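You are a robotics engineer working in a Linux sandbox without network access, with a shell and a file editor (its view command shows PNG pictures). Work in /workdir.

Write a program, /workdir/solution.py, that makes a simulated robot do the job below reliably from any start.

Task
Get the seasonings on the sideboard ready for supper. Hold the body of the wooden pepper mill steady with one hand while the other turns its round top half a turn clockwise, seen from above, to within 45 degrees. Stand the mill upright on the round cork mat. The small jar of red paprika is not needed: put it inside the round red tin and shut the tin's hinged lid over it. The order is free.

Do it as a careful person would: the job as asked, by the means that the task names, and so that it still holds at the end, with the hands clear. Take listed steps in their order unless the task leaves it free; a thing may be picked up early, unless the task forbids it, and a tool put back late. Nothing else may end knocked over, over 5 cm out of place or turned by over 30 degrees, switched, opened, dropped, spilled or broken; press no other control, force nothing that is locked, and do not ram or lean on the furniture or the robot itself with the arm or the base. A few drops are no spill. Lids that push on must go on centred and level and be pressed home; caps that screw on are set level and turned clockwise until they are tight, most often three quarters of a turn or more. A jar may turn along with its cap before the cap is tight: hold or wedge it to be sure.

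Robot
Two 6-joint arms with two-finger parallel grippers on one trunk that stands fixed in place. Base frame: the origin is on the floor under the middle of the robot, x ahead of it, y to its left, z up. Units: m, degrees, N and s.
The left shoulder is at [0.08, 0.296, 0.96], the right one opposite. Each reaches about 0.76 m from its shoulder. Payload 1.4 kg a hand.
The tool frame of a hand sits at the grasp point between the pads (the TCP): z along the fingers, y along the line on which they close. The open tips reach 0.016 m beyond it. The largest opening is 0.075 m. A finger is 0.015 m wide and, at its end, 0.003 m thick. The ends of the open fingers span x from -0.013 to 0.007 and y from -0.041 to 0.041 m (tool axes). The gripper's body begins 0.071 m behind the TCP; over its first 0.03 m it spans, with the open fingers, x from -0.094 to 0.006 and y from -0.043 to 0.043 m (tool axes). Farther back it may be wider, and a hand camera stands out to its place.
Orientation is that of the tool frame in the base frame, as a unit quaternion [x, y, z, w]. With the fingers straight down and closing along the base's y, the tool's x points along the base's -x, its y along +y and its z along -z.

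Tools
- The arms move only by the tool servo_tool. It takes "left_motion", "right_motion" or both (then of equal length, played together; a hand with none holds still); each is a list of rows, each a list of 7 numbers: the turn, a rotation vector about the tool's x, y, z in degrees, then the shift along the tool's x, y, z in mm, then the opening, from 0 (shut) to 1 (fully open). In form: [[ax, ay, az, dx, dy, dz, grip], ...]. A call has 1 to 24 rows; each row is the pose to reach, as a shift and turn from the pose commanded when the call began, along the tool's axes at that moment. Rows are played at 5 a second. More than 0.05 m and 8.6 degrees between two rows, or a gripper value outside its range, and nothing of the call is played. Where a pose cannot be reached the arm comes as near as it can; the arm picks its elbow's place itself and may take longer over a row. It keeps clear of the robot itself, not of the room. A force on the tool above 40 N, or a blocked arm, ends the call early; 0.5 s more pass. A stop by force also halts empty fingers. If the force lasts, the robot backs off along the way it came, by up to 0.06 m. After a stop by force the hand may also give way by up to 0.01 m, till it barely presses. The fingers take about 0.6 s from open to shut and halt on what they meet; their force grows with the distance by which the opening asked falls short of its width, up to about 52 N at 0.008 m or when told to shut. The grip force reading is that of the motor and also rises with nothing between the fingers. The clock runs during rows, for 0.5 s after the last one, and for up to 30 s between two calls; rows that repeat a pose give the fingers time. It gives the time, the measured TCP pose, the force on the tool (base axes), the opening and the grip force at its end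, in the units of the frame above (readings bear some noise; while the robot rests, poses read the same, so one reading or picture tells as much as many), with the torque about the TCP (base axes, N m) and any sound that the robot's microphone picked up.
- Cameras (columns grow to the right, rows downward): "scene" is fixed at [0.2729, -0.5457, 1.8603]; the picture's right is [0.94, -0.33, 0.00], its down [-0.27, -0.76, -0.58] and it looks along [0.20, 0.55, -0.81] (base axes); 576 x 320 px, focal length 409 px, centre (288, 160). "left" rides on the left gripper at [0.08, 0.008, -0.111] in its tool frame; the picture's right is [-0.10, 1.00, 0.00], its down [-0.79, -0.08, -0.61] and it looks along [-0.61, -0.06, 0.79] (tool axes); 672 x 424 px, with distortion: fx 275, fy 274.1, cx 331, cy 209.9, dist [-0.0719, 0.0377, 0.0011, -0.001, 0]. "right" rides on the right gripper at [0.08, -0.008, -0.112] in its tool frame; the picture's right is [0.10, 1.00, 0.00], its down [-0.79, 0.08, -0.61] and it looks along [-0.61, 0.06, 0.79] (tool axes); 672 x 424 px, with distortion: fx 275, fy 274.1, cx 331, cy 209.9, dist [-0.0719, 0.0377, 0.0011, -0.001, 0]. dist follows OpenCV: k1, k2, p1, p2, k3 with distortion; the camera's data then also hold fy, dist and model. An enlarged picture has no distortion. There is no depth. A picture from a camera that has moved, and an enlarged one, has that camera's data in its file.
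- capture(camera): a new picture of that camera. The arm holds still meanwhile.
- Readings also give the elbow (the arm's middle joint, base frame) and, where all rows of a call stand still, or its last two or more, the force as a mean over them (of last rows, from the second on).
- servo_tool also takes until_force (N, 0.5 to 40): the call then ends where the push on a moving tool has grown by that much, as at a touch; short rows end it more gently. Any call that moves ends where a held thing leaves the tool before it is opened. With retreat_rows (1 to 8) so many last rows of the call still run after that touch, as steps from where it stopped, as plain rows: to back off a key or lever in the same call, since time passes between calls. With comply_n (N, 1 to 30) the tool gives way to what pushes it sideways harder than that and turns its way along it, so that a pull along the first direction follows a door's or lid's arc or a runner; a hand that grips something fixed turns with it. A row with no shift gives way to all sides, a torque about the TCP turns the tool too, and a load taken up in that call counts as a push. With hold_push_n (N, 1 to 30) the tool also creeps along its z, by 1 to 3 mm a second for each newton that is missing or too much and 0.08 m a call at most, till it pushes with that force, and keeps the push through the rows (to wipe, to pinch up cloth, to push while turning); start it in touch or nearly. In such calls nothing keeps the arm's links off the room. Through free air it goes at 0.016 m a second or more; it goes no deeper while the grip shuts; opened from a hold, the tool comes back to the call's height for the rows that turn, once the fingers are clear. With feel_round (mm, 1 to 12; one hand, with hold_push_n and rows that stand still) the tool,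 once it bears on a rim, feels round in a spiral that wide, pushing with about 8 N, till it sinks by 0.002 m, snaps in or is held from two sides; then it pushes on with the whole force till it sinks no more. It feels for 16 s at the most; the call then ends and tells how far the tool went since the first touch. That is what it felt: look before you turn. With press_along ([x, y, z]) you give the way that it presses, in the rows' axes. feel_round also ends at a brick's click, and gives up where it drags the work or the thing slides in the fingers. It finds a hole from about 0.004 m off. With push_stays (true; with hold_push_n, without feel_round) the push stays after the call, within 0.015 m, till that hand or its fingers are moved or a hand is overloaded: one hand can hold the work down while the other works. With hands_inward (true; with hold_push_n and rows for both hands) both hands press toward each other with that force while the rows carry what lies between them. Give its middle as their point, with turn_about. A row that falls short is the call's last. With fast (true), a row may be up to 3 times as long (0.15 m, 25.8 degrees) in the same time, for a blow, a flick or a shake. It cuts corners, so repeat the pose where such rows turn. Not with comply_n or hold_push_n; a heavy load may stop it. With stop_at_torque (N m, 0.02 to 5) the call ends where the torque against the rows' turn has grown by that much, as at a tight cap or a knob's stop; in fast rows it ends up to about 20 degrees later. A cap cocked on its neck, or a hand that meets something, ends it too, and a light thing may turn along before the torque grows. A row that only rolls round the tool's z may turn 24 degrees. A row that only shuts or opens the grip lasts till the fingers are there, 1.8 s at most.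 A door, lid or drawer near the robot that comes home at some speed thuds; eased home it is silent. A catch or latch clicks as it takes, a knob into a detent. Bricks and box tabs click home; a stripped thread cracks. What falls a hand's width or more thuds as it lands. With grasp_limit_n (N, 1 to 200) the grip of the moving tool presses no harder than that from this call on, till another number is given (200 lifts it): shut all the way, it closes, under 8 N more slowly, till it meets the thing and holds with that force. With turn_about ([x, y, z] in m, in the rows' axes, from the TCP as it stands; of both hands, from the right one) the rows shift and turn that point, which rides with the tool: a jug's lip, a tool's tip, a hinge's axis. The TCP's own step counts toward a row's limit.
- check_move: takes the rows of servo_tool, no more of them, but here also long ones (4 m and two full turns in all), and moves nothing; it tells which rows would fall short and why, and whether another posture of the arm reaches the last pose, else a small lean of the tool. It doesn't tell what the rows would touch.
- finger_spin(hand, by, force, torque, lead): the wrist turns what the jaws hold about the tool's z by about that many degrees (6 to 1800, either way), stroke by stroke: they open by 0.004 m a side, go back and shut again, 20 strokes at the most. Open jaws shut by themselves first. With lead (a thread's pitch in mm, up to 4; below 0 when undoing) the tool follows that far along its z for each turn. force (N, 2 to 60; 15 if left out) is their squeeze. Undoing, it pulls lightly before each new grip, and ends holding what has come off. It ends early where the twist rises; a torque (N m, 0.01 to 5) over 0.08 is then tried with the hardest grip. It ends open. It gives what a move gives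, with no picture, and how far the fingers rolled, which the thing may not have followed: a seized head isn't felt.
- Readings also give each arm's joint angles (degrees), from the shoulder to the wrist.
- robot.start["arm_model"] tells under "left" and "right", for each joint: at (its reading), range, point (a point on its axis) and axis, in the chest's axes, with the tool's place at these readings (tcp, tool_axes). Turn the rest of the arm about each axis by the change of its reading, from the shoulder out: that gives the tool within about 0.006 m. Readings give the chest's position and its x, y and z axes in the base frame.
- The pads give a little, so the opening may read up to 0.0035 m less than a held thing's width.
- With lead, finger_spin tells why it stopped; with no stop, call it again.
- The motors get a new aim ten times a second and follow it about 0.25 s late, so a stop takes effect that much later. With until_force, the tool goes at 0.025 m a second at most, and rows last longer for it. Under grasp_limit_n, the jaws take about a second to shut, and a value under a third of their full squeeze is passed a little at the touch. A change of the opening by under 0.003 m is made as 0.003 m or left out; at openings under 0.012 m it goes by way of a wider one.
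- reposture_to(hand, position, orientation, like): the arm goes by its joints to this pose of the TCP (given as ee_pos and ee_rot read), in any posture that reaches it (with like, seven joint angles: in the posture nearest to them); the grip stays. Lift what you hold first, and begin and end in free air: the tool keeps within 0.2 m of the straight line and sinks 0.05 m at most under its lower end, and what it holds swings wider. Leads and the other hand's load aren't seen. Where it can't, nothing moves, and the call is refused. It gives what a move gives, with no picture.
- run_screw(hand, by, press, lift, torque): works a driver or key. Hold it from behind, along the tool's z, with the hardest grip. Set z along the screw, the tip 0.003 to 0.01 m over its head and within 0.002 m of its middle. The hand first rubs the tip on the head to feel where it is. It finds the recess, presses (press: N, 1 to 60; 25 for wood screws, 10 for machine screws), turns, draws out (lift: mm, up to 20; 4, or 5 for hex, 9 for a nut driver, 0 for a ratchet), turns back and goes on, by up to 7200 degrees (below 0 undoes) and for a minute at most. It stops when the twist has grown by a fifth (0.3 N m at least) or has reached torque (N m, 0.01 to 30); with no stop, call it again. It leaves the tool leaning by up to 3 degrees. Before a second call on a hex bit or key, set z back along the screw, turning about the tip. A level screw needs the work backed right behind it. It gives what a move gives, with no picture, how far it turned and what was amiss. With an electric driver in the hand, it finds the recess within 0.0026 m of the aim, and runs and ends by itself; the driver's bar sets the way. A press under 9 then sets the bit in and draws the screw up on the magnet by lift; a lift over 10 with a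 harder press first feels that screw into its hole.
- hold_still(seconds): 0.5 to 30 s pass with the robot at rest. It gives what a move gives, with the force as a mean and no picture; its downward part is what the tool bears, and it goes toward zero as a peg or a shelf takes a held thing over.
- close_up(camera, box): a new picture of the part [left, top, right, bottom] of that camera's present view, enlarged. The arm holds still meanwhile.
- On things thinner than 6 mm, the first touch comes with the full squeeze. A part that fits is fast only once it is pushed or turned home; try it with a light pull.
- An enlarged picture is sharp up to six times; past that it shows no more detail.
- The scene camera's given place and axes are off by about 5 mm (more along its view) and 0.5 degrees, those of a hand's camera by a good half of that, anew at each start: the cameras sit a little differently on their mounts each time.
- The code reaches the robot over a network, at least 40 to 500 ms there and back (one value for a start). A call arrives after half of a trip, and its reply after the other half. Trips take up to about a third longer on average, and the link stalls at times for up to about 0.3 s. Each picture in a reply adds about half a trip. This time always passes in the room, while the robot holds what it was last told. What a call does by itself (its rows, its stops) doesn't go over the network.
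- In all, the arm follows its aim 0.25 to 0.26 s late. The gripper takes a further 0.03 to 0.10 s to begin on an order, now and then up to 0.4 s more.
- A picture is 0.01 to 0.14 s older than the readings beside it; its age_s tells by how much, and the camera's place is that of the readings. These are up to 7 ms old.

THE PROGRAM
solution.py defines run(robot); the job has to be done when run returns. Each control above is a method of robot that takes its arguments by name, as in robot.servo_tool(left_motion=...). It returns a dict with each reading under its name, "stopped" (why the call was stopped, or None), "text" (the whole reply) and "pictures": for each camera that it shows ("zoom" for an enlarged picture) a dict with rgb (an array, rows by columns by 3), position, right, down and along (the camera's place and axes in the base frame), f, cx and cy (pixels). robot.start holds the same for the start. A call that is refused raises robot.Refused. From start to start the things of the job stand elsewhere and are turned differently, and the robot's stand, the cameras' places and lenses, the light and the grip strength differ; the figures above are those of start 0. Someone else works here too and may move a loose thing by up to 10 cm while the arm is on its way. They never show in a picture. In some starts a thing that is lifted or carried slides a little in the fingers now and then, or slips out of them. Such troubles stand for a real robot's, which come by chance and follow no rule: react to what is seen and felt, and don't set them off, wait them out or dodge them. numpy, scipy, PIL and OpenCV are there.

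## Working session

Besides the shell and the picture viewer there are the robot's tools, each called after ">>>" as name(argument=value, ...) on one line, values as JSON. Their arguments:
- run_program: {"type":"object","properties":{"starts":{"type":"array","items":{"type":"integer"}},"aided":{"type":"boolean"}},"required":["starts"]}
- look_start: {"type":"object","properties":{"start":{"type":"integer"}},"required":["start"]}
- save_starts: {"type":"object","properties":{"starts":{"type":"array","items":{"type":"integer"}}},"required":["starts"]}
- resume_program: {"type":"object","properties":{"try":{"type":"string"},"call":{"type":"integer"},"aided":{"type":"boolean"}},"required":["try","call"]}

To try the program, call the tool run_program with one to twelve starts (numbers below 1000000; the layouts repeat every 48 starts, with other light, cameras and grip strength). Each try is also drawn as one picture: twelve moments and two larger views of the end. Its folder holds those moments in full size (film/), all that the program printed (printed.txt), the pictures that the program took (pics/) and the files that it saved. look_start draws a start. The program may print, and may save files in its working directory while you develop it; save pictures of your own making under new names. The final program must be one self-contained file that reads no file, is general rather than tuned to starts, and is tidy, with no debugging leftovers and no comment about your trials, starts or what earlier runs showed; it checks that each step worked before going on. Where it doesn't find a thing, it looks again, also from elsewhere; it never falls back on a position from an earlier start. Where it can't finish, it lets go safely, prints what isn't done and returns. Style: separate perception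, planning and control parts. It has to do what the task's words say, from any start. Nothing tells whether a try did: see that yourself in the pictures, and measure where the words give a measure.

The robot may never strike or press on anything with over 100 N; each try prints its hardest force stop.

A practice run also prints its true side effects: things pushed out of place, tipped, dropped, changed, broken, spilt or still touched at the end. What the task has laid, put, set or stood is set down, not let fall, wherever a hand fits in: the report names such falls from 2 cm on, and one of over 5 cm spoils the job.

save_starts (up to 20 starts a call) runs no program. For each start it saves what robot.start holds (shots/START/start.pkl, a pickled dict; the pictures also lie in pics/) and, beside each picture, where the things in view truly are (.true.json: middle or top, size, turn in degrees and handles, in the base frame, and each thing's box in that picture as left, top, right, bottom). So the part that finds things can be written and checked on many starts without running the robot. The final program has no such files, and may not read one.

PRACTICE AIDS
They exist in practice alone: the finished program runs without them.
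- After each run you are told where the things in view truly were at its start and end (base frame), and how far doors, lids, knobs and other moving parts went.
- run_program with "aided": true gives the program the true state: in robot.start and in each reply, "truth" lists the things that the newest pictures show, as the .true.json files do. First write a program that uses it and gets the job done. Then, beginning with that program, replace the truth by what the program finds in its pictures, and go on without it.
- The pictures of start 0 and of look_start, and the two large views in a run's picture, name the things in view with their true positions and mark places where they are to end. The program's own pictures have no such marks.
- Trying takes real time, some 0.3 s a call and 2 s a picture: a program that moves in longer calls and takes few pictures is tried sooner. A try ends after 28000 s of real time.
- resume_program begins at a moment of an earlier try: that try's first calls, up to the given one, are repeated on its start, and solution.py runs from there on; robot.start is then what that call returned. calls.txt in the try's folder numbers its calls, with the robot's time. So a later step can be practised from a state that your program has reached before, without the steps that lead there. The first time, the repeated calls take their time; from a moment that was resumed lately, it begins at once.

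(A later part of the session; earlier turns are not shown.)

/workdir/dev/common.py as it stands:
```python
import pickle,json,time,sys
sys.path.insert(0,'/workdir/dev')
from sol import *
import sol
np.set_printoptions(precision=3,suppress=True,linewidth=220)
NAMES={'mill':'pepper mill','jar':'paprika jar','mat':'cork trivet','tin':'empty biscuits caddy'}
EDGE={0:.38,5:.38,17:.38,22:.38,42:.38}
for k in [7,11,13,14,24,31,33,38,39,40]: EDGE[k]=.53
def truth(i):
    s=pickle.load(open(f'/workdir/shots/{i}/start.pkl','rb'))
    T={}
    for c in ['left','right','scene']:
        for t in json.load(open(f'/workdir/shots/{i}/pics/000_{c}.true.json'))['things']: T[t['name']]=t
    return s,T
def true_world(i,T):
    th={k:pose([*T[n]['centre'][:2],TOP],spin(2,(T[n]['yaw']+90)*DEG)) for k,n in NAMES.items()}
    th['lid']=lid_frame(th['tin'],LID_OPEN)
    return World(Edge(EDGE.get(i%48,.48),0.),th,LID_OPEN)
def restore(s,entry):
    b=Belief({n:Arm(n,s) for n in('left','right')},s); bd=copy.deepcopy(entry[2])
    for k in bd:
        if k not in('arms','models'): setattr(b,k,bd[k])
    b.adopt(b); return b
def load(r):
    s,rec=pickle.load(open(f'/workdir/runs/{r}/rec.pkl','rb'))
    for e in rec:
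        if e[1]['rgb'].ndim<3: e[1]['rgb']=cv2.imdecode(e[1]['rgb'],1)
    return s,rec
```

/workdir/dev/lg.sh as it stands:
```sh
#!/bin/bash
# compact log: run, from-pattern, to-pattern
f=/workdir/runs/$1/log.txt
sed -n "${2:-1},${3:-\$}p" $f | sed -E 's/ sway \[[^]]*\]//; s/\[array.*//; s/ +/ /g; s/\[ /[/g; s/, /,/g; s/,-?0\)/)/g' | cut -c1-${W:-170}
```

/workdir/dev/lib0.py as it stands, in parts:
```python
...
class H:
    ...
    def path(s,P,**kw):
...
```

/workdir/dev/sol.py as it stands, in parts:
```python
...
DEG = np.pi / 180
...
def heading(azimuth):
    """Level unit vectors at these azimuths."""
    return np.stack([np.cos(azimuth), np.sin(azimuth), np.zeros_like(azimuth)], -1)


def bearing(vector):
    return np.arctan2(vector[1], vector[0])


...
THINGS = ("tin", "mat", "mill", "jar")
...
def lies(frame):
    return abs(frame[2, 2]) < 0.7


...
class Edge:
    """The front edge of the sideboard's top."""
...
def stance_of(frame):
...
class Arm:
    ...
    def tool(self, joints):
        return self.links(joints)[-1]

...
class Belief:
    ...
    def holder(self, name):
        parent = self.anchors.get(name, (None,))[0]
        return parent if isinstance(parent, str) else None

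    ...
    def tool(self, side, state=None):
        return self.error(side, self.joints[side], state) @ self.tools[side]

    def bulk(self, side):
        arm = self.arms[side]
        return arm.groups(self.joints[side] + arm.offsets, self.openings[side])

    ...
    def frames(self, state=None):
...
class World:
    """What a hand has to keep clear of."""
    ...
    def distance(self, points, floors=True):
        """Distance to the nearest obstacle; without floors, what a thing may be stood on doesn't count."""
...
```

>>> run_program(starts=[269,270,272,274,276,279,281,282,284,285,286,287])

```text
start 269: the program ran to its end; ended at 301 s after 193 calls; force stops 0; side effects: none; picture: runs/024_start269/film.png
truly, at the start (base frame, m): pepper mill middle [0.602, 0.172, 0.963], turned 21.0 degrees; pepper mill top middle [0.602, 0.172, 1.013], turned to 0.0 degrees (shut 0.0, open 360.0); cork trivet middle [0.576, 0.347, 0.937], turned 66.0 degrees; paprika jar middle [0.63, 0.036, 0.967], turned 101.0 degrees; empty biscuits caddy middle [0.562, -0.232, 0.98], turned 124.0 degrees; empty biscuits caddy lid middle [0.481, -0.286, 1.101], turned to 105.0 degrees (shut 0.0, open 105.0)
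truly, at the end (base frame, m): pepper mill middle [0.578, 0.346, 0.977], turned 22.0 degrees; pepper mill top middle [0.578, 0.346, 1.027], turned to 175.9 degrees (shut 0.0, open 360.0); cork trivet middle [0.576, 0.347, 0.937], turned 66.0 degrees; empty biscuits caddy middle [0.562, -0.232, 0.98], turned 124.0 degrees; empty biscuits caddy lid middle [0.562, -0.232, 1.036], turned to -0.0 degrees (shut 0.0, open 105.0); wine cooler dial middle [0.515, 0.457, 0.812], turned to 70.0 degrees (shut 0.0, open 140.0); radio volume dial middle [0.765, 0.502, 1.045], turned to 0.0 degrees (shut 0.0, open 140.0); flared glass vase middle [0.75, -0.14, 1.03], turned -90.0 degrees
truly, parts that move: pepper mill top turns from 0 (shut) to 360 (open) degrees: 0 at the start, -0.1 to 175.9 on the way, 175.9 at the end; empty biscuits caddy lid turns from 0 (shut) to 105 (open) degrees: 105 at the start, -0 to 105 on the way, -0 at the end; radio volume dial turns from 0 (shut) to 140 (open) degrees: 0 at the start, 0 to 0 on the way, 0 at the end; wine cooler dial turns from 0 (shut) to 140 (open) degrees: 70 at the start, 70 to 70 on the way, 70 at the end
stand_mill: the mill is not where it was
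Done.

start 270: the program ran to its end; ended at 321 s after 205 calls; force stops 0; side effects: none; picture: runs/024_start270/film.png
truly, at the start (base frame, m): pepper mill middle [0.621, 0.16, 0.963], turned -160.0 degrees; pepper mill top middle [0.621, 0.16, 1.013], turned to -0.0 degrees (shut 0.0, open 360.0); cork trivet middle [0.559, 0.391, 0.937], turned -96.0 degrees; paprika jar middle [0.605, 0.083, 0.967], turned -138.0 degrees; empty biscuits caddy middle [0.551, -0.228, 0.98], turned -7.0 degrees; empty biscuits caddy lid middle [0.563, -0.131, 1.101], turned to 105.0 degrees (shut 0.0, open 105.0)
truly, at the end (base frame, m): pepper mill middle [0.557, 0.389, 0.977], turned -159.0 degrees; pepper mill top middle [0.557, 0.389, 1.027], turned to 175.6 degrees (shut 0.0, open 360.0); cork trivet middle [0.559, 0.391, 0.937], turned -97.0 degrees; empty biscuits caddy middle [0.551, -0.228, 0.98], turned -7.0 degrees; empty biscuits caddy lid middle [0.551, -0.229, 1.036], turned to -0.0 degrees (shut 0.0, open 105.0); wine cooler dial middle [0.515, 0.457, 0.812], turned to 70.0 degrees (shut 0.0, open 140.0); flared glass vase middle [0.75, -0.14, 1.03], turned -90.0 degrees; radio volume dial middle [0.765, 0.502, 1.045], turned to 0.0 degrees (shut 0.0, open 140.0)
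truly, parts that move: pepper mill top turns from 0 (shut) to 360 (open) degrees: -0 at the start, -0.1 to 175.6 on the way, 175.6 at the end; empty biscuits caddy lid turns from 0 (shut) to 105 (open) degrees: 105 at the start, -0 to 105 on the way, -0 at the end; radio volume dial turns from 0 (shut) to 140 (open) degrees: 0 at the start, 0 to 0 on the way, 0 at the end; wine cooler dial turns from 0 (shut) to 140 (open) degrees: 70 at the start, 70 to 70 on the way, 70 at the end
stand_mill: the mill is not where it was
Done.

start 272: the program ran to its end; ended at 369 s after 216 calls; force stops 0; side effects: none; picture: runs/024_start272/film.png
truly, at the start (base frame, m): pepper mill middle [0.529, 0.133, 0.963], turned -110.0 degrees; pepper mill top middle [0.529, 0.133, 1.013], turned to -0.0 degrees (shut 0.0, open 360.0); cork trivet middle [0.572, 0.474, 0.937], turned 66.0 degrees; paprika jar middle [0.654, 0.157, 0.967], turned -12.0 degrees; empty biscuits caddy middle [0.548, -0.186, 0.98], turned -21.0 degrees; empty biscuits caddy lid middle [0.583, -0.095, 1.101], turned to 105.0 degrees (shut 0.0, open 105.0); wine cooler dial middle [0.515, 0.557, 0.812], turned to 70.0 degrees (shut 0.0, open 140.0); wire bottle carrier middle [0.82, 0.275, 1.104], turned -90.0 degrees
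truly, at the end (base frame, m): pepper mill middle [0.57, 0.473, 0.977], turned -109.0 degrees; pepper mill top middle [0.57, 0.473, 1.027], turned to 176.3 degrees (shut 0.0, open 360.0); cork trivet middle [0.572, 0.474, 0.937], turned 66.0 degrees; empty biscuits caddy middle [0.548, -0.186, 0.98], turned -21.0 degrees; empty biscuits caddy lid middle [0.548, -0.187, 1.036], turned to -0.0 degrees (shut 0.0, open 105.0); wine cooler dial middle [0.515, 0.557, 0.812], turned to 70.0 degrees (shut 0.0, open 140.0); bunch of twigs middle [0.768, 0.269, 1.172], turned -89.0 degrees
truly, parts that move: pepper mill top turns from 0 (shut) to 360 (open) degrees: -0 at the start, -0.1 to 176.3 on the way, 176.3 at the end; empty biscuits caddy lid turns from 0 (shut) to 105 (open) degrees: 105 at the start, -0 to 105 on the way, -0 at the end; wine cooler dial turns from 0 (shut) to 140 (open) degrees: 70 at the start, 70 to 70 on the way, 70 at the end; radio volume dial turns from 0 (shut) to 140 (open) degrees: 0 at the start, 0 to 0 on the way, 0 at the end
stow_jar: the jar is not where it was
Done.

start 274: the program ran to its end; ended at 293 s after 171 calls; force stops 0; side effects: none; picture: runs/024_start274/film.png
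truly, at the start (base frame, m): pepper mill middle [0.535, 0.061, 0.963], turned -11.0 degrees; pepper mill top middle [0.535, 0.061, 1.013], turned to -0.0 degrees (shut 0.0, open 360.0); cork trivet middle [0.595, 0.318, 0.937], turned 75.0 degrees; paprika jar middle [0.537, -0.077, 0.967], turned -104.0 degrees; empty biscuits caddy middle [0.562, -0.281, 0.98], turned 64.0 degrees; empty biscuits caddy lid middle [0.474, -0.239, 1.101], turned to 105.0 degrees (shut 0.0, open 105.0); wine cooler dial middle [0.515, 0.357, 0.812], turned to 70.0 degrees (shut 0.0, open 140.0); radio volume dial middle [0.765, 0.402, 1.045], turned to 0.0 degrees (shut 0.0, open 140.0)
truly, at the end (base frame, m): pepper mill middle [0.591, 0.317, 0.977], turned -5.0 degrees; pepper mill top middle [0.591, 0.317, 1.027], turned to 175.4 degrees (shut 0.0, open 360.0); cork trivet middle [0.595, 0.318, 0.937], turned 75.0 degrees; empty biscuits caddy middle [0.562, -0.281, 0.98], turned 64.0 degrees; empty biscuits caddy lid middle [0.562, -0.281, 1.036], turned to -0.0 degrees (shut 0.0, open 105.0); wine cooler dial middle [0.515, 0.357, 0.812], turned to 70.0 degrees (shut 0.0, open 140.0); flared glass vase middle [0.75, -0.24, 1.03], turned -90.0 degrees; radio volume dial middle [0.765, 0.402, 1.045], turned to 0.0 degrees (shut 0.0, open 140.0)
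truly, parts that move: pepper mill top turns from 0 (shut) to 360 (open) degrees: -0 at the start, -0 to 175.4 on the way, 175.4 at the end; empty biscuits caddy lid turns from 0 (shut) to 105 (open) degrees: 105 at the start, -0 to 105 on the way, -0 at the end; wine cooler dial turns from 0 (shut) to 140 (open) degrees: 70 at the start, 70 to 70 on the way, 70 at the end; radio volume dial turns from 0 (shut) to 140 (open) degrees: 0 at the start, 0 to 0 on the way, 0 at the end
stand_mill: the mill is not where it was
Done.

start 276: the program ran to its end; ended at 298 s after 176 calls; force stops 0; side effects: none; picture: runs/024_start276/film.png
truly, at the start (base frame, m): pepper mill middle [0.621, -0.025, 0.963], turned -52.0 degrees; pepper mill top middle [0.621, -0.025, 1.013], turned to -0.0 degrees (shut 0.0, open 360.0); cork trivet middle [0.576, 0.252, 0.937], turned 19.0 degrees; paprika jar middle [0.512, -0.041, 0.967], turned 134.0 degrees; empty biscuits caddy middle [0.578, -0.278, 0.98], turned 95.0 degrees; empty biscuits caddy lid middle [0.481, -0.286, 1.101], turned to 105.0 degrees (shut 0.0, open 105.0); wine cooler dial middle [0.515, 0.357, 0.812], turned to 70.0 degrees (shut 0.0, open 140.0)
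truly, at the end (base frame, m): pepper mill middle [0.573, 0.252, 0.977], turned -51.0 degrees; pepper mill top middle [0.573, 0.252, 1.027], turned to 172.3 degrees (shut 0.0, open 360.0); cork trivet middle [0.576, 0.252, 0.937], turned 19.0 degrees; empty biscuits caddy middle [0.576, -0.278, 0.98], turned 97.0 degrees; empty biscuits caddy lid middle [0.577, -0.277, 1.036], turned to -0.0 degrees (shut 0.0, open 105.0); wine cooler dial middle [0.515, 0.357, 0.812], turned to 70.0 degrees (shut 0.0, open 140.0); flared glass vase middle [0.75, -0.24, 1.03], turned -90.0 degrees; radio volume dial middle [0.765, 0.402, 1.045], turned to 0.0 degrees (shut 0.0, open 140.0)
truly, parts that move: pepper mill top turns from 0 (shut) to 360 (open) degrees: -0 at the start, -0 to 172.3 on the way, 172.3 at the end; empty biscuits caddy lid turns from 0 (shut) to 105 (open) degrees: 105 at the start, -0 to 105 on the way, -0 at the end; wine cooler dial turns from 0 (shut) to 140 (open) degrees: 70 at the start, 70 to 70 on the way, 70 at the end; radio volume dial turns from 0 (shut) to 140 (open) degrees: 0 at the start, 0 to 0 on the way, 0 at the end
Done.

start 279: the program ran to its end; ended at 355 s after 197 calls; force stops 0; side effects: none; picture: runs/024_start279/film.png
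truly, at the start (base frame, m): pepper mill middle [0.673, 0.12, 0.963], turned -172.0 degrees; pepper mill top middle [0.673, 0.12, 1.013], turned to 0.0 degrees (shut 0.0, open 360.0); cork trivet middle [0.639, 0.288, 0.937], turned 163.0 degrees; paprika jar middle [0.605, 0.016, 0.967], turned -24.0 degrees; empty biscuits caddy middle [0.615, -0.346, 0.98], turned 125.0 degrees; empty biscuits caddy lid middle [0.535, -0.402, 1.101], turned to 105.0 degrees (shut 0.0, open 105.0); flared glass vase middle [0.8, -0.19, 1.03], turned -90.0 degrees
truly, at the end (base frame, m): pepper mill middle [0.635, 0.287, 0.977], turned -173.0 degrees; pepper mill top middle [0.635, 0.287, 1.027], turned to 173.2 degrees (shut 0.0, open 360.0); cork trivet middle [0.639, 0.288, 0.937], turned 163.0 degrees; empty biscuits caddy middle [0.615, -0.346, 0.98], turned 125.0 degrees; empty biscuits caddy lid middle [0.615, -0.346, 1.036], turned to -0.0 degrees (shut 0.0, open 105.0); wine cooler dial middle [0.565, 0.407, 0.812], turned to 70.0 degrees (shut 0.0, open 140.0); flared glass vase middle [0.8, -0.19, 1.03], turned -90.0 degrees; radio volume dial middle [0.815, 0.452, 1.045], turned to 0.0 degrees (shut 0.0, open 140.0)
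truly, parts that move: pepper mill top turns from 0 (shut) to 360 (open) degrees: 0 at the start, -0.3 to 173.2 on the way, 173.2 at the end; empty biscuits caddy lid turns from 0 (shut) to 105 (open) degrees: 105 at the start, -0 to 105 on the way, -0 at the end; radio volume dial turns from 0 (shut) to 140 (open) degrees: 0 at the start, 0 to 0 on the way, 0 at the end; wine cooler dial turns from 0 (shut) to 140 (open) degrees: 70 at the start, 70 to 70 on the way, 70 at the end
stow_jar: the jar is not where it was
Done.

start 281: the program ran to its end; ended at 316 s after 187 calls; force stops 0; side effects: none; picture: runs/024_start281/film.png
truly, at the start (base frame, m): pepper mill middle [0.602, 0.165, 0.963], turned -175.0 degrees; pepper mill top middle [0.602, 0.165, 1.013], turned to 0.0 degrees (shut 0.0, open 360.0); cork trivet middle [0.581, 0.423, 0.937], turned 45.0 degrees; paprika jar middle [0.533, -0.075, 0.967], turned 167.0 degrees; empty biscuits caddy middle [0.58, -0.209, 0.98], turned 102.0 degrees; empty biscuits caddy lid middle [0.485, -0.229, 1.101], turned to 105.0 degrees (shut 0.0, open 105.0); wine cooler dial middle [0.515, 0.457, 0.812], turned to 70.0 degrees (shut 0.0, open 140.0); radio volume dial middle [0.765, 0.502, 1.045], turned to 0.0 degrees (shut 0.0, open 140.0)
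truly, at the end (base frame, m): pepper mill middle [0.579, 0.421, 0.977], turned -174.0 degrees; pepper mill top middle [0.579, 0.421, 1.027], turned to 176.5 degrees (shut 0.0, open 360.0); cork trivet middle [0.581, 0.423, 0.937], turned 45.0 degrees; paprika jar middle [0.59, -0.214, 0.973], turned 133.0 degrees; empty biscuits caddy middle [0.578, -0.209, 0.98], turned 104.0 degrees; empty biscuits caddy lid middle [0.579, -0.209, 1.036], turned to -0.0 degrees (shut 0.0, open 105.0); wine cooler dial middle [0.515, 0.457, 0.812], turned to 70.0 degrees (shut 0.0, open 140.0); flared glass vase middle [0.75, -0.14, 1.03], turned -90.0 degrees; radio volume dial middle [0.765, 0.502, 1.045], turned to 0.0 degrees (shut 0.0, open 140.0)
truly, parts that move: pepper mill top turns from 0 (shut) to 360 (open) degrees: 0 at the start, -0.1 to 176.5 on the way, 176.5 at the end; empty biscuits caddy lid turns from 0 (shut) to 105 (open) degrees: 105 at the start, -0 to 105 on the way, -0 at the end; wine cooler dial turns from 0 (shut) to 140 (open) degrees: 70 at the start, 70 to 70 on the way, 70 at the end; radio volume dial turns from 0 (shut) to 140 (open) degrees: 0 at the start, 0 to 0 on the way, 0 at the end
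Done.

start 282: the program ran to its end; ended at 294 s after 194 calls; force stops 0; side effects: none; picture: runs/024_start282/film.png
truly, at the start (base frame, m): pepper mill middle [0.533, 0.156, 0.963], turned -170.0 degrees; pepper mill top middle [0.533, 0.156, 1.013], turned to -0.0 degrees (shut 0.0, open 360.0); cork trivet middle [0.48, 0.421, 0.937], turned -180.0 degrees; paprika jar middle [0.532, -0.022, 0.967], turned -118.0 degrees; empty biscuits caddy middle [0.454, -0.281, 0.98], turned -34.0 degrees; empty biscuits caddy lid middle [0.508, -0.2, 1.101], turned to 105.0 degrees (shut 0.0, open 105.0); wine cooler dial middle [0.415, 0.457, 0.812], turned to 70.0 degrees (shut 0.0, open 140.0); flared glass vase middle [0.65, -0.14, 1.03], turned -90.0 degrees; wire bottle carrier middle [0.72, 0.175, 1.104], turned -90.0 degrees
truly, at the end (base frame, m): pepper mill middle [0.478, 0.42, 0.977], turned -169.0 degrees; pepper mill top middle [0.478, 0.42, 1.027], turned to 177.2 degrees (shut 0.0, open 360.0); cork trivet middle [0.48, 0.421, 0.937], turned -180.0 degrees; empty biscuits caddy middle [0.454, -0.281, 0.98], turned -34.0 degrees; empty biscuits caddy lid middle [0.454, -0.282, 1.036], turned to -0.0 degrees (shut 0.0, open 105.0); wine cooler dial middle [0.415, 0.457, 0.812], turned to 70.0 degrees (shut 0.0, open 140.0); flared glass vase middle [0.65, -0.14, 1.03], turned -90.0 degrees; radio volume dial middle [0.665, 0.502, 1.045], turned to 0.0 degrees (shut 0.0, open 140.0)
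truly, parts that move: pepper mill top turns from 0 (shut) to 360 (open) degrees: -0 at the start, -0.3 to 177.2 on the way, 177.2 at the end; empty biscuits caddy lid turns from 0 (shut) to 105 (open) degrees: 105 at the start, -0 to 105 on the way, -0 at the end; wine cooler dial turns from 0 (shut) to 140 (open) degrees: 70 at the start, 70 to 70 on the way, 70 at the end; radio volume dial turns from 0 (shut) to 140 (open) degrees: 0 at the start, 0 to 0 on the way, 0 at the end
Done.

start 284: the program ran to its end; ended at 235 s after 163 calls; force stops 0; side effects: none; picture: runs/024_start284/film.png
truly, at the start (base frame, m): pepper mill middle [0.559, 0.024, 0.963], turned -86.0 degrees; pepper mill top middle [0.559, 0.024, 1.013], turned to -0.0 degrees (shut 0.0, open 360.0); cork trivet middle [0.575, 0.274, 0.937], turned 15.0 degrees; paprika jar middle [0.622, -0.059, 0.967], turned -180.0 degrees; empty biscuits caddy middle [0.551, -0.229, 0.98], turned -143.0 degrees; empty biscuits caddy lid middle [0.61, -0.306, 1.101], turned to 105.0 degrees (shut 0.0, open 105.0)
truly, at the end (base frame, m): pepper mill middle [0.571, 0.272, 0.977], turned -85.0 degrees; pepper mill top middle [0.571, 0.272, 1.027], turned to 174.3 degrees (shut 0.0, open 360.0); cork trivet middle [0.575, 0.274, 0.937], turned 15.0 degrees; empty biscuits caddy middle [0.551, -0.229, 0.98], turned -143.0 degrees; empty biscuits caddy lid middle [0.551, -0.229, 1.036], turned to -0.0 degrees (shut 0.0, open 105.0); wine cooler dial middle [0.515, 0.457, 0.812], turned to 70.0 degrees (shut 0.0, open 140.0); radio volume dial middle [0.765, 0.502, 1.045], turned to 0.0 degrees (shut 0.0, open 140.0); flared glass vase middle [0.75, -0.14, 1.03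], turned -90.0 degrees
truly, parts that move: pepper mill top turns from 0 (shut) to 360 (open) degrees: -0 at the start, -0.1 to 174.3 on the way, 174.3 at the end; empty biscuits caddy lid turns from 0 (shut) to 105 (open) degrees: 105 at the start, -0 to 105 on the way, -0 at the end; radio volume dial turns from 0 (shut) to 140 (open) degrees: 0 at the start, 0 to 0 on the way, 0 at the end; wine cooler dial turns from 0 (shut) to 140 (open) degrees: 70 at the start, 70 to 70 on the way, 70 at the end
Done.

start 285: the program ran to its end; ended at 299 s after 199 calls; force stops 0; side effects: none; picture: runs/024_start285/film.png
truly, at the start (base frame, m): pepper mill middle [0.658, 0.082, 0.963], turned -111.0 degrees; pepper mill top middle [0.658, 0.082, 1.013], turned to 0.0 degrees (shut 0.0, open 360.0); cork trivet middle [0.586, 0.497, 0.937], turned 102.0 degrees; paprika jar middle [0.565, 0.067, 0.967], turned 148.0 degrees; empty biscuits caddy middle [0.559, -0.176, 0.98], turned 135.0 degrees; empty biscuits caddy lid middle [0.49, -0.245, 1.101], turned to 105.0 degrees (shut 0.0, open 105.0); wine cooler dial middle [0.515, 0.507, 0.812], turned to 70.0 degrees (shut 0.0, open 140.0)
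truly, at the end (base frame, m): pepper mill middle [0.584, 0.495, 0.977], turned -108.0 degrees; pepper mill top middle [0.584, 0.495, 1.027], turned to 173.0 degrees (shut 0.0, open 360.0); cork trivet middle [0.586, 0.497, 0.937], turned 102.0 degrees; empty biscuits caddy middle [0.559, -0.176, 0.98], turned 135.0 degrees; empty biscuits caddy lid middle [0.559, -0.175, 1.036], turned to -0.0 degrees (shut 0.0, open 105.0); wine cooler dial middle [0.515, 0.507, 0.812], turned to 70.0 degrees (shut 0.0, open 140.0); bunch of twigs middle [0.768, 0.219, 1.172], turned -89.0 degrees
truly, parts that move: pepper mill top turns from 0 (shut) to 360 (open) degrees: 0 at the start, -0.1 to 173 on the way, 173 at the end; empty biscuits caddy lid turns from 0 (shut) to 105 (open) degrees: 105 at the start, -0 to 105 on the way, -0 at the end; wine cooler dial turns from 0 (shut) to 140 (open) degrees: 70 at the start, 70 to 70 on the way, 70 at the end; radio volume dial turns from 0 (shut) to 140 (open) degrees: 0 at the start, 0 to 0 on the way, 0 at the end
turn_top: the mill is not where it was
Done.

start 286: the program ran to its end; ended at 310 s after 191 calls; force stops 0; side effects: none; picture: runs/024_start286/film.png
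truly, at the start (base frame, m): pepper mill middle [0.634, 0.159, 0.963], turned 93.0 degrees; pepper mill top middle [0.634, 0.159, 1.013], turned to -0.0 degrees (shut 0.0, open 360.0); cork trivet middle [0.555, 0.498, 0.937], turned 90.0 degrees; paprika jar middle [0.567, -0.029, 0.967], turned 129.0 degrees; empty biscuits caddy middle [0.568, -0.183, 0.98], turned -22.0 degrees; empty biscuits caddy lid middle [0.604, -0.093, 1.101], turned to 105.0 degrees (shut 0.0, open 105.0); wine cooler dial middle [0.515, 0.507, 0.812], turned to 70.0 degrees (shut 0.0, open 140.0); flared glass vase middle [0.75, -0.09, 1.03], turned -90.0 degrees; wire bottle carrier middle [0.82, 0.225, 1.104], turned -90.0 degrees
truly, at the end (base frame, m): pepper mill middle [0.553, 0.495, 0.977], turned 97.0 degrees; pepper mill top middle [0.553, 0.495, 1.027], turned to 177.1 degrees (shut 0.0, open 360.0); cork trivet middle [0.555, 0.498, 0.937], turned 90.0 degrees; paprika jar middle [0.592, -0.183, 0.973], turned 164.0 degrees; empty biscuits caddy middle [0.568, -0.182, 0.98], turned -23.0 degrees; empty biscuits caddy lid middle [0.568, -0.182, 1.036], turned to -0.0 degrees (shut 0.0, open 105.0); wine cooler dial middle [0.515, 0.507, 0.812], turned to 70.0 degrees (shut 0.0, open 140.0); bunch of twigs middle [0.768, 0.219, 1.172], turned -89.0 degrees
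truly, parts that move: pepper mill top turns from 0 (shut) to 360 (open) degrees: -0 at the start, -0 to 177.1 on the way, 177.1 at the end; empty biscuits caddy lid turns from 0 (shut) to 105 (open) degrees: 105 at the start, -0 to 105 on the way, -0 at the end; wine cooler dial turns from 0 (shut) to 140 (open) degrees: 70 at the start, 70 to 70 on the way, 70 at the end; radio volume dial turns from 0 (shut) to 140 (open) degrees: 0 at the start, 0 to 0 on the way, 0 at the end
Done.

start 287: the program ran to its end; ended at 273 s after 185 calls; force stops 0; side effects: none; picture: runs/024_start287/film.png
truly, at the start (base frame, m): pepper mill middle [0.623, 0.05, 0.963], turned 93.0 degrees; pepper mill top middle [0.623, 0.05, 1.013], turned to 0.0 degrees (shut 0.0, open 360.0); cork trivet middle [0.591, 0.365, 0.937], turned 70.0 degrees; paprika jar middle [0.509, -0.065, 0.967], turned -176.0 degrees; empty biscuits caddy middle [0.568, -0.341, 0.98], turned 2.0 degrees; empty biscuits caddy lid middle [0.565, -0.244, 1.101], turned to 105.0 degrees (shut 0.0, open 105.0)
truly, at the end (base frame, m): pepper mill middle [0.587, 0.363, 0.977], turned 98.0 degrees; pepper mill top middle [0.587, 0.363, 1.027], turned to 174.6 degrees (shut 0.0, open 360.0); cork trivet middle [0.591, 0.365, 0.937], turned 70.0 degrees; empty biscuits caddy middle [0.568, -0.341, 0.98], turned 2.0 degrees; empty biscuits caddy lid middle [0.568, -0.342, 1.036], turned to -0.0 degrees (shut 0.0, open 105.0); wine cooler dial middle [0.515, 0.407, 0.812], turned to 70.0 degrees (shut 0.0, open 140.0); flared glass vase middle [0.75, -0.19, 1.03], turned -90.0 degrees; radio volume dial middle [0.765, 0.452, 1.045], turned to 0.0 degrees (shut 0.0,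 open 140.0)
truly, parts that move: pepper mill top turns from 0 (shut) to 360 (open) degrees: 0 at the start, -0.1 to 174.6 on the way, 174.6 at the end; empty biscuits caddy lid turns from 0 (shut) to 105 (open) degrees: 105 at the start, -0 to 105 on the way, -0 at the end; radio volume dial turns from 0 (shut) to 140 (open) degrees: 0 at the start, 0 to 0 on the way, 0 at the end; wine cooler dial turns from 0 (shut) to 140 (open) degrees: 70 at the start, 70 to 70 on the way, 70 at the end
Done.
```

```bash
cd /workdir; for d in runs/024_*; do echo "$d wood: $(grep '^ wood' $d/log.txt | awk '{printf $2" "}') | min margins: $(grep -E '^ plan_(put|path|lid)' $d/log.txt | awk '{print $4, $1}' | sort -n | head -2 | tr '\n' ' ') | heard: $(grep -o "'heard': '[a-z ]*'" $d/log.txt | tr '\n' ' ') | reach: $(grep -c 'out of reach' $d/log.txt)"; done
```

```text
runs/024_start269 wood: 868  | min margins: 3.8 plan_path 13.4 plan_put  | heard: 'heard': 'thud'  | reach: 0
runs/024_start270 wood: 0 0 1127  | min margins: 2.0 plan_path 10.9 plan_put  | heard: 'heard': 'thud'  | reach: 0
runs/024_start272 wood: 1311  | min margins: 3.8 plan_path 4.0 plan_path  | heard: 'heard': 'thud'  | reach: 0
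runs/024_start274 wood: 1423  | min margins: 9.8 plan_path 15.2 plan_path  | heard: 'heard': 'thud'  | reach: 0
runs/024_start276 wood: 345  | min margins: 4.4 plan_path 14.7 plan_path  | heard: 'heard': 'thud'  | reach: 0
runs/024_start279 wood: 954  | min margins: 2.0 plan_path 14.4 plan_put  | heard: 'heard': 'thud'  | reach: 0
runs/024_start281 wood: 0 1082  | min margins: 4.2 plan_path 15.2 plan_path  | heard: 'heard': 'thud'  | reach: 0
runs/024_start282 wood: 1081  | min margins: 6.3 plan_path 15.0 plan_path  | heard: 'heard': 'thud'  | reach: 0
runs/024_start284 wood: 1220  | min margins: 5.2 plan_path 12.3 plan_put  | heard: 'heard': 'thud'  | reach: 0
runs/024_start285 wood: 1013  | min margins: 2.4 plan_path 15.2 plan_path  | heard: 'heard': 'thud'  | reach: 0
runs/024_start286 wood: 75 787  | min margins: 2.2 plan_path 11.6 plan_path  | heard: 'heard': 'thud'  | reach: 0
runs/024_start287 wood: 1081  | min margins: 4.5 plan_path 12.5 plan_path  | heard: 'heard': 'thud'  | reach: 0
```

View /workdir/runs/024_start285/film.png

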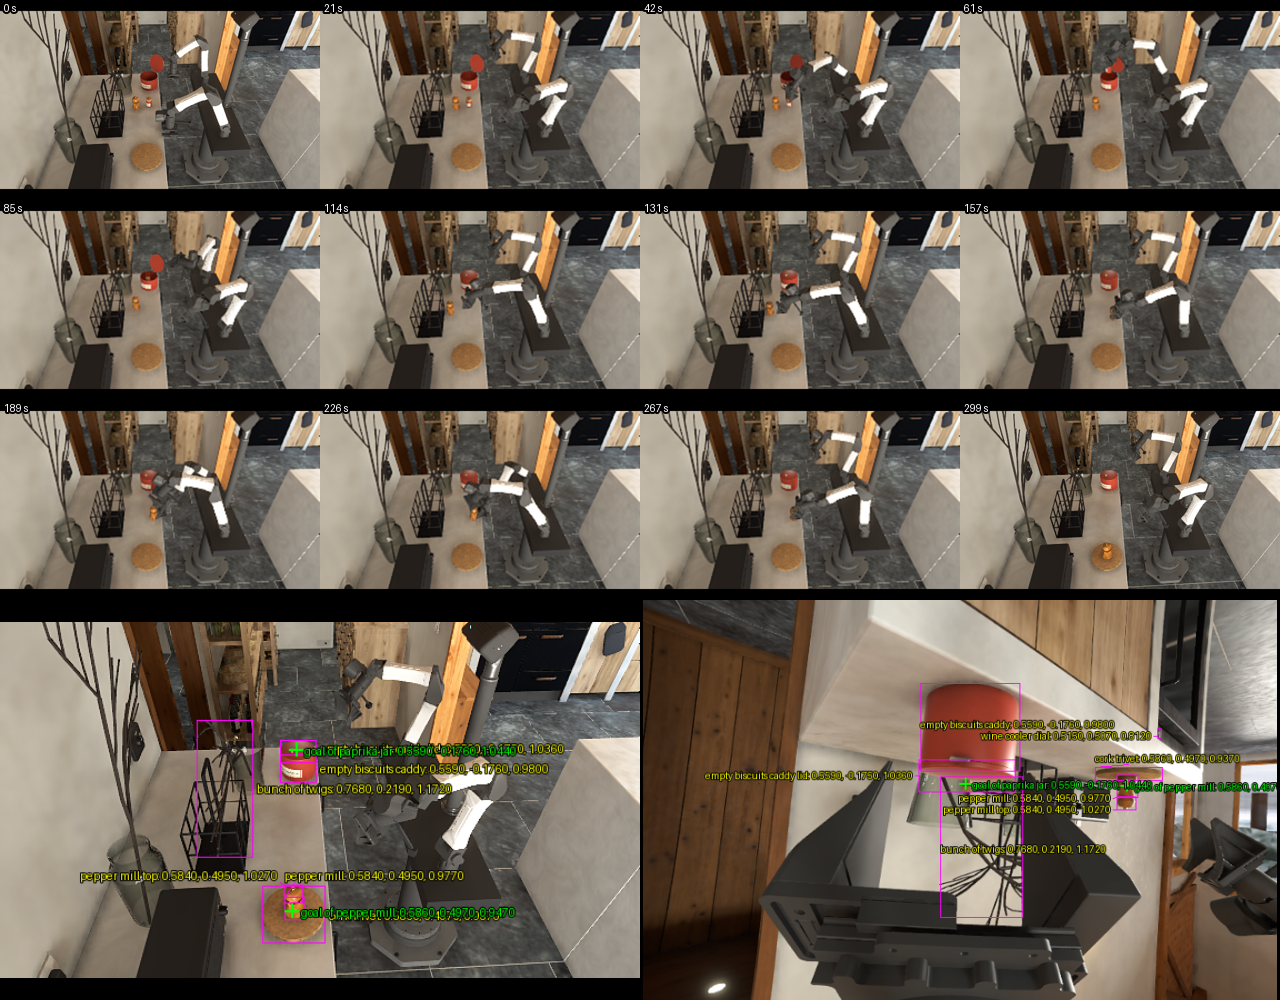

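```bash
cd /workdir/dev; for s in 269 270 272 274 279 285; do echo "== $s"; W=140 ./lg.sh 024_start$s | grep -E "^ see|not where" | grep -B3 "not where" | cut -c1-130; done; awk 'length>120{print FILENAME": "FNR": "length}' ../src/*.py; python -m pyflakes sol.py 2>&1 | head -3
```

```text
== 269
 see 32 left ['mat'] tin(565,-234) mat*(578,347) mill*(572,161) lid*0 | chi2 mill 0.92/0.9 lid 0.83/0.8 mat 0.99/0.8
 see 33 left ['mill'] tin(564,-234) mat*(578,347) mill*(572,162) lid*0 | chi1 mill 0.97/0.9 lid 0.77/0.7 mat 0.99/0.8
 see 34 left ['mill'] tin*(564,-234) mat*(577,347) mill*(646,147) lid*0 | chi2 mill 0.21/1.0 tin 0.72/0.5 lid 0.90/0.3 mat 0.96/0.
== stand_mill Trouble('the mill is not where it was') turned 176 
== 270
 see 37 left ['mat'] tin(551,-228) mat*(558,393) mill*(556,183) lid*1 | chi2 mill 0.96/1.0 lid 0.85/0.6 mat 1.00/0.7
 see 38 left ['mill'] tin(551,-228) mat*(558,393) mill*(556,183) lid*1 | chi0 mill 0.97/1.0 lid 0.85/0.6 mat 1.00/0.7
 see 39 left ['mill'] tin*(552,-228) mat*(559,392) mill*(630,128) lid*1 | chi1 mill 0.06/1.0 tin 0.90/0.5 lid 0.93/0.3 mat 1.00/0.
== stand_mill Trouble('the mill is not where it was') turned 175 
== 272
 see 5 right ['tin'] tin*(553,-184) mat*(573,478) mill*(531,136) jar*(657,161) lid*105 | chi0 tin 0.91/1.0 lid 0.95/0.6 mill 0.85/
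 see 6 left ['jar'] tin*(553,-184) mat*(573,478) mill*(531,136) jar*(657,160) lid*105 | chi0 mill 0.92/1.0 jar 0.92/1.0 lid 0.85/0
 see 7 left ['jar'] tin(553,-184) mat(573,478) mill*(531,136) jar*(598,144) lid*105 | chi1 mill 0.83/1.0 jar 0.03/1.0 lid 0.94/0.4
== stow_jar Trouble('the jar is not where it was') turned 0 
== 274
 see 28 left ['mat'] tin(566,-284) mat*(598,318) mill*(538,62) lid*0 | chi1 mill 0.88/0.8 lid 0.87/0.6 tin 0.91/0.1 mat 0.99/1.0
 see 29 left ['mill'] tin(566,-284) mat*(598,318) mill*(537,62) lid*0 | chi0 mill 0.90/0.8 lid 0.81/0.7 tin 0.99/0.1 mat 1.00/1.0
 see 30 left ['mill'] tin*(566,-283) mat*(599,317) mill*(550,148) lid*0 | chi1 mill 0.02/1.0 tin 0.87/1.0 lid 0.91/0.5 mat 0.99/0.
== stand_mill Trouble('the mill is not where it was') turned 175 
== 279
 see 5 right ['tin'] tin*(615,-347) mat*(639,289) mill(673,120) jar*(605,16) lid*105 | chi0 lid 0.85/0.7 tin 0.98/0.7 jar 0.52/0.9
 see 6 left ['jar'] tin*(615,-347) mat*(639,289) mill*(673,120) jar*(604,16) lid*105 | chi0 mill 0.95/1.0 jar 0.90/0.9 tin 0.91/1.
 see 7 right ['jar'] tin(615,-347) mat*(639,288) mill*(673,120) jar*(635,-45) lid105 | chi1 jar 0.04/1.0 mill 0.80/0.7 mat 1.00/1.
== stow_jar Trouble('the jar is not where it was') turned 0 
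== 285
 see 21 left ['lid'] tin*(559,-175) mat*(585,500) mill*(658,83) lid*0 | chi0 mill 0.90/1.0 tin 0.64/1.0 lid 0.01/1.0 mat 0.99/0.4
 see 22 left ['mill'] tin*(559,-175) mat*(585,500) mill*(658,83) lid*0 | chi0 mill 0.89/1.0 lid 0.79/1.0 tin 0.89/0.6 mat 0.99/0.4
 see 23 left ['mill'] tin*(559,-177) mat(586,499) mill*(699,134) lid0 | chi2 mill -0.01/1.0 tin 0.78/0.4 lid 0.97/0.2
== turn_top Trouble('the mill is not where it was') turned 0 
../src/05_things.py: 157: 122
../src/10_perception.py: 141: 121
../src/10_perception.py: 271: 121
../src/10_perception.py: 322: 122
../src/10_perception.py: 414: 121
../src/10_perception.py: 424: 122
../src/10_perception.py: 503: 121
../src/10_perception.py: 577: 122
../src/10_perception.py: 607: 123
../src/20_planning.py: 32: 125
../src/20_planning.py: 242: 126
../src/20_planning.py: 303: 126
../src/20_planning.py: 496: 129
../src/20_planning.py: 499: 121
../src/30_control.py: 65: 124
../src/40_task.py: 295: 122
../src/40_task.py: 325: 128
../src/40_task.py: 364: 130
python3.13: No module named pyflakes
```

```bash
cd /workdir/dev; export OMP_NUM_THREADS=1 OPENBLAS_NUM_THREADS=1; cat > moves.py <<'E'
from common import *
import glob,os
for d in sorted(glob.glob('/workdir/runs/0[12][0-9]_*')):
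    r=os.path.basename(d)
    if int(r[:3])<19 or not os.path.exists(d+'/rec.pkl') or r in('022_start218','023_start33'): continue
    s,rec=pickle.load(open(d+'/rec.pkl','rb'))
    B=[restore(s,e) for e in rec]
    for k in range(5,len(B)-1):
        a,b=B[k].frames(),B[k+1].frames()
        for n in THINGS:
            if n in a and n in b and not B[k].holder(n) and not B[k+1].holder(n) and not lies(b[n]):
                mv=(b[n]-a[n])[:3,3]
                if np.linalg.norm(mv)>.025:
                    w=World(Edge(0.2,0.),{n:b[n]},0.,back=5)
                    gaps={h:min((w.distance(c,False)-rr).min() for c,rr in B[k].bulk(h)) for h in('left','right')}
                    h=min(gaps,key=gaps.get); st=stance_of(B[k].tool(h))
                    j=max(i for i in range(k) if np.linalg.norm(B[i].tool(h)[:3,3]-st[:3])>.02) ; p0=B[j].tool(h)[:3,3]
                    f=heading(st[3]); 
                    print(r,n,'see',k,'from',(a[n][:2,3]*1e3).round(),'move %.0f'%(np.linalg.norm(mv)*1e3),'dir vs x %4.0f'%(bearing(mv)/DEG),'along/side %4.0f %4.0f'%(mv@f*1e3,np.cross(f,mv)[2]*1e3),h[0],'gap %4.0f'%(gaps[h]*1e3),'dist now %.0f before %.0f'%(np.linalg.norm((st[:3]-a[n][:3,3])[:2])*1e3,np.linalg.norm((p0-a[n][:3,3])[:2])*1e3),flush=True)
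E
python moves.py
```

```text
019_start107 mill see 16 from [708.  78.] move 97 dir vs x  -20 along/side   97   -3 l gap  131 dist now 73 before 386
019_start115 mill see 22 from [678. 131.] move 87 dir vs x   81 along/side  -10   86 l gap   37 dist now 71 before 363
019_start99 tin see 12 from [ 551. -273.] move 68 dir vs x  -52 along/side   12  -67 r gap  160 dist now 226 before 208
020_start147 mill see 17 from [672. -44.] move 100 dir vs x  -22 along/side   77  -64 r gap  106 dist now 70 before 414
020_start150 tin see 11 from [ 553. -294.] move 30 dir vs x  -41 along/side   10  -29 r gap  174 dist now 275 before 257
020_start155 mill see 8 from [713.  81.] move 64 dir vs x -143 along/side  -36  -53 l gap   -3 dist now 72 before 380
020_start164 tin see 9 from [ 551. -152.] move 75 dir vs x  -44 along/side    7  -75 r gap  193 dist now 285 before 257
020_start175 tin see 11 from [ 618. -277.] move 64 dir vs x  -22 along/side   40  -50 r gap  190 dist now 289 before 272
021_start193 tin see 12 from [ 548. -219.] move 53 dir vs x  -60 along/side   -5  -52 r gap  185 dist now 272 before 254
021_start193 mat see 34 from [588. 513.] move 26 dir vs x   91 along/side   -6   25 l gap 4588 dist now 8 before 313
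021_start209 tin see 9 from [ 466. -197.] move 67 dir vs x  -55 along/side   30  -60 r gap  145 dist now 224 before 209
021_start209 mat see 34 from [491. 382.] move 102 dir vs x   81 along/side  -31   97 l gap 4682 dist now 7 before 282
022_start235 mill see 33 from [553. 167.] move 64 dir vs x  -90 along/side  -39  -51 r gap   -3 dist now 79 before 530
022_start244 tin see 9 from [ 549. -184.] move 71 dir vs x  -24 along/side   54  -45 r gap   75 dist now 184 before 161
022_start265 mill see 25 from [557.  91.] move 93 dir vs x  -26 along/side   93   -6 l gap  127 dist now 74 before 301
023_start1 mill see 19 from [546. 200.] move 89 dir vs x   -5 along/side   60  -65 r gap   94 dist now 76 before 559
023_start36 mill see 34 from [577. 250.] move 38 dir vs x   67 along/side   -7   37 l gap  171 dist now 220 before 62
023_start36 mill see 37 from [589. 280.] move 32 dir vs x -118 along/side    3  -32 l gap  171 dist now 222 before 69
023_start44 mill see 20 from [561.  21.] move 79 dir vs x -123 along/side   -4  -79 l gap   39 dist now 74 before 358
024_start269 mill see 34 from [572. 162.] move 75 dir vs x  -11 along/side   75    5 l gap  110 dist now 74 before 258
024_start270 mill see 39 from [556. 183.] move 92 dir vs x  -37 along/side   85  -37 l gap  112 dist now 71 before 236
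024_start272 jar see 7 from [657. 160.] move 61 dir vs x -165 along/side  -38  -47 l gap    5 dist now 75 before 335
024_start274 mill see 30 from [537.  62.] move 86 dir vs x   81 along/side  -28   82 l gap   23 dist now 74 before 313
024_start279 jar see 7 from [604.  16.] move 69 dir vs x  -64 along/side   -3  -69 r gap   41 dist now 71 before 399
024_start285 mill see 23 from [658.  83.] move 65 dir vs x   51 along/side   25   60 l gap   56 dist now 73 before 384
```

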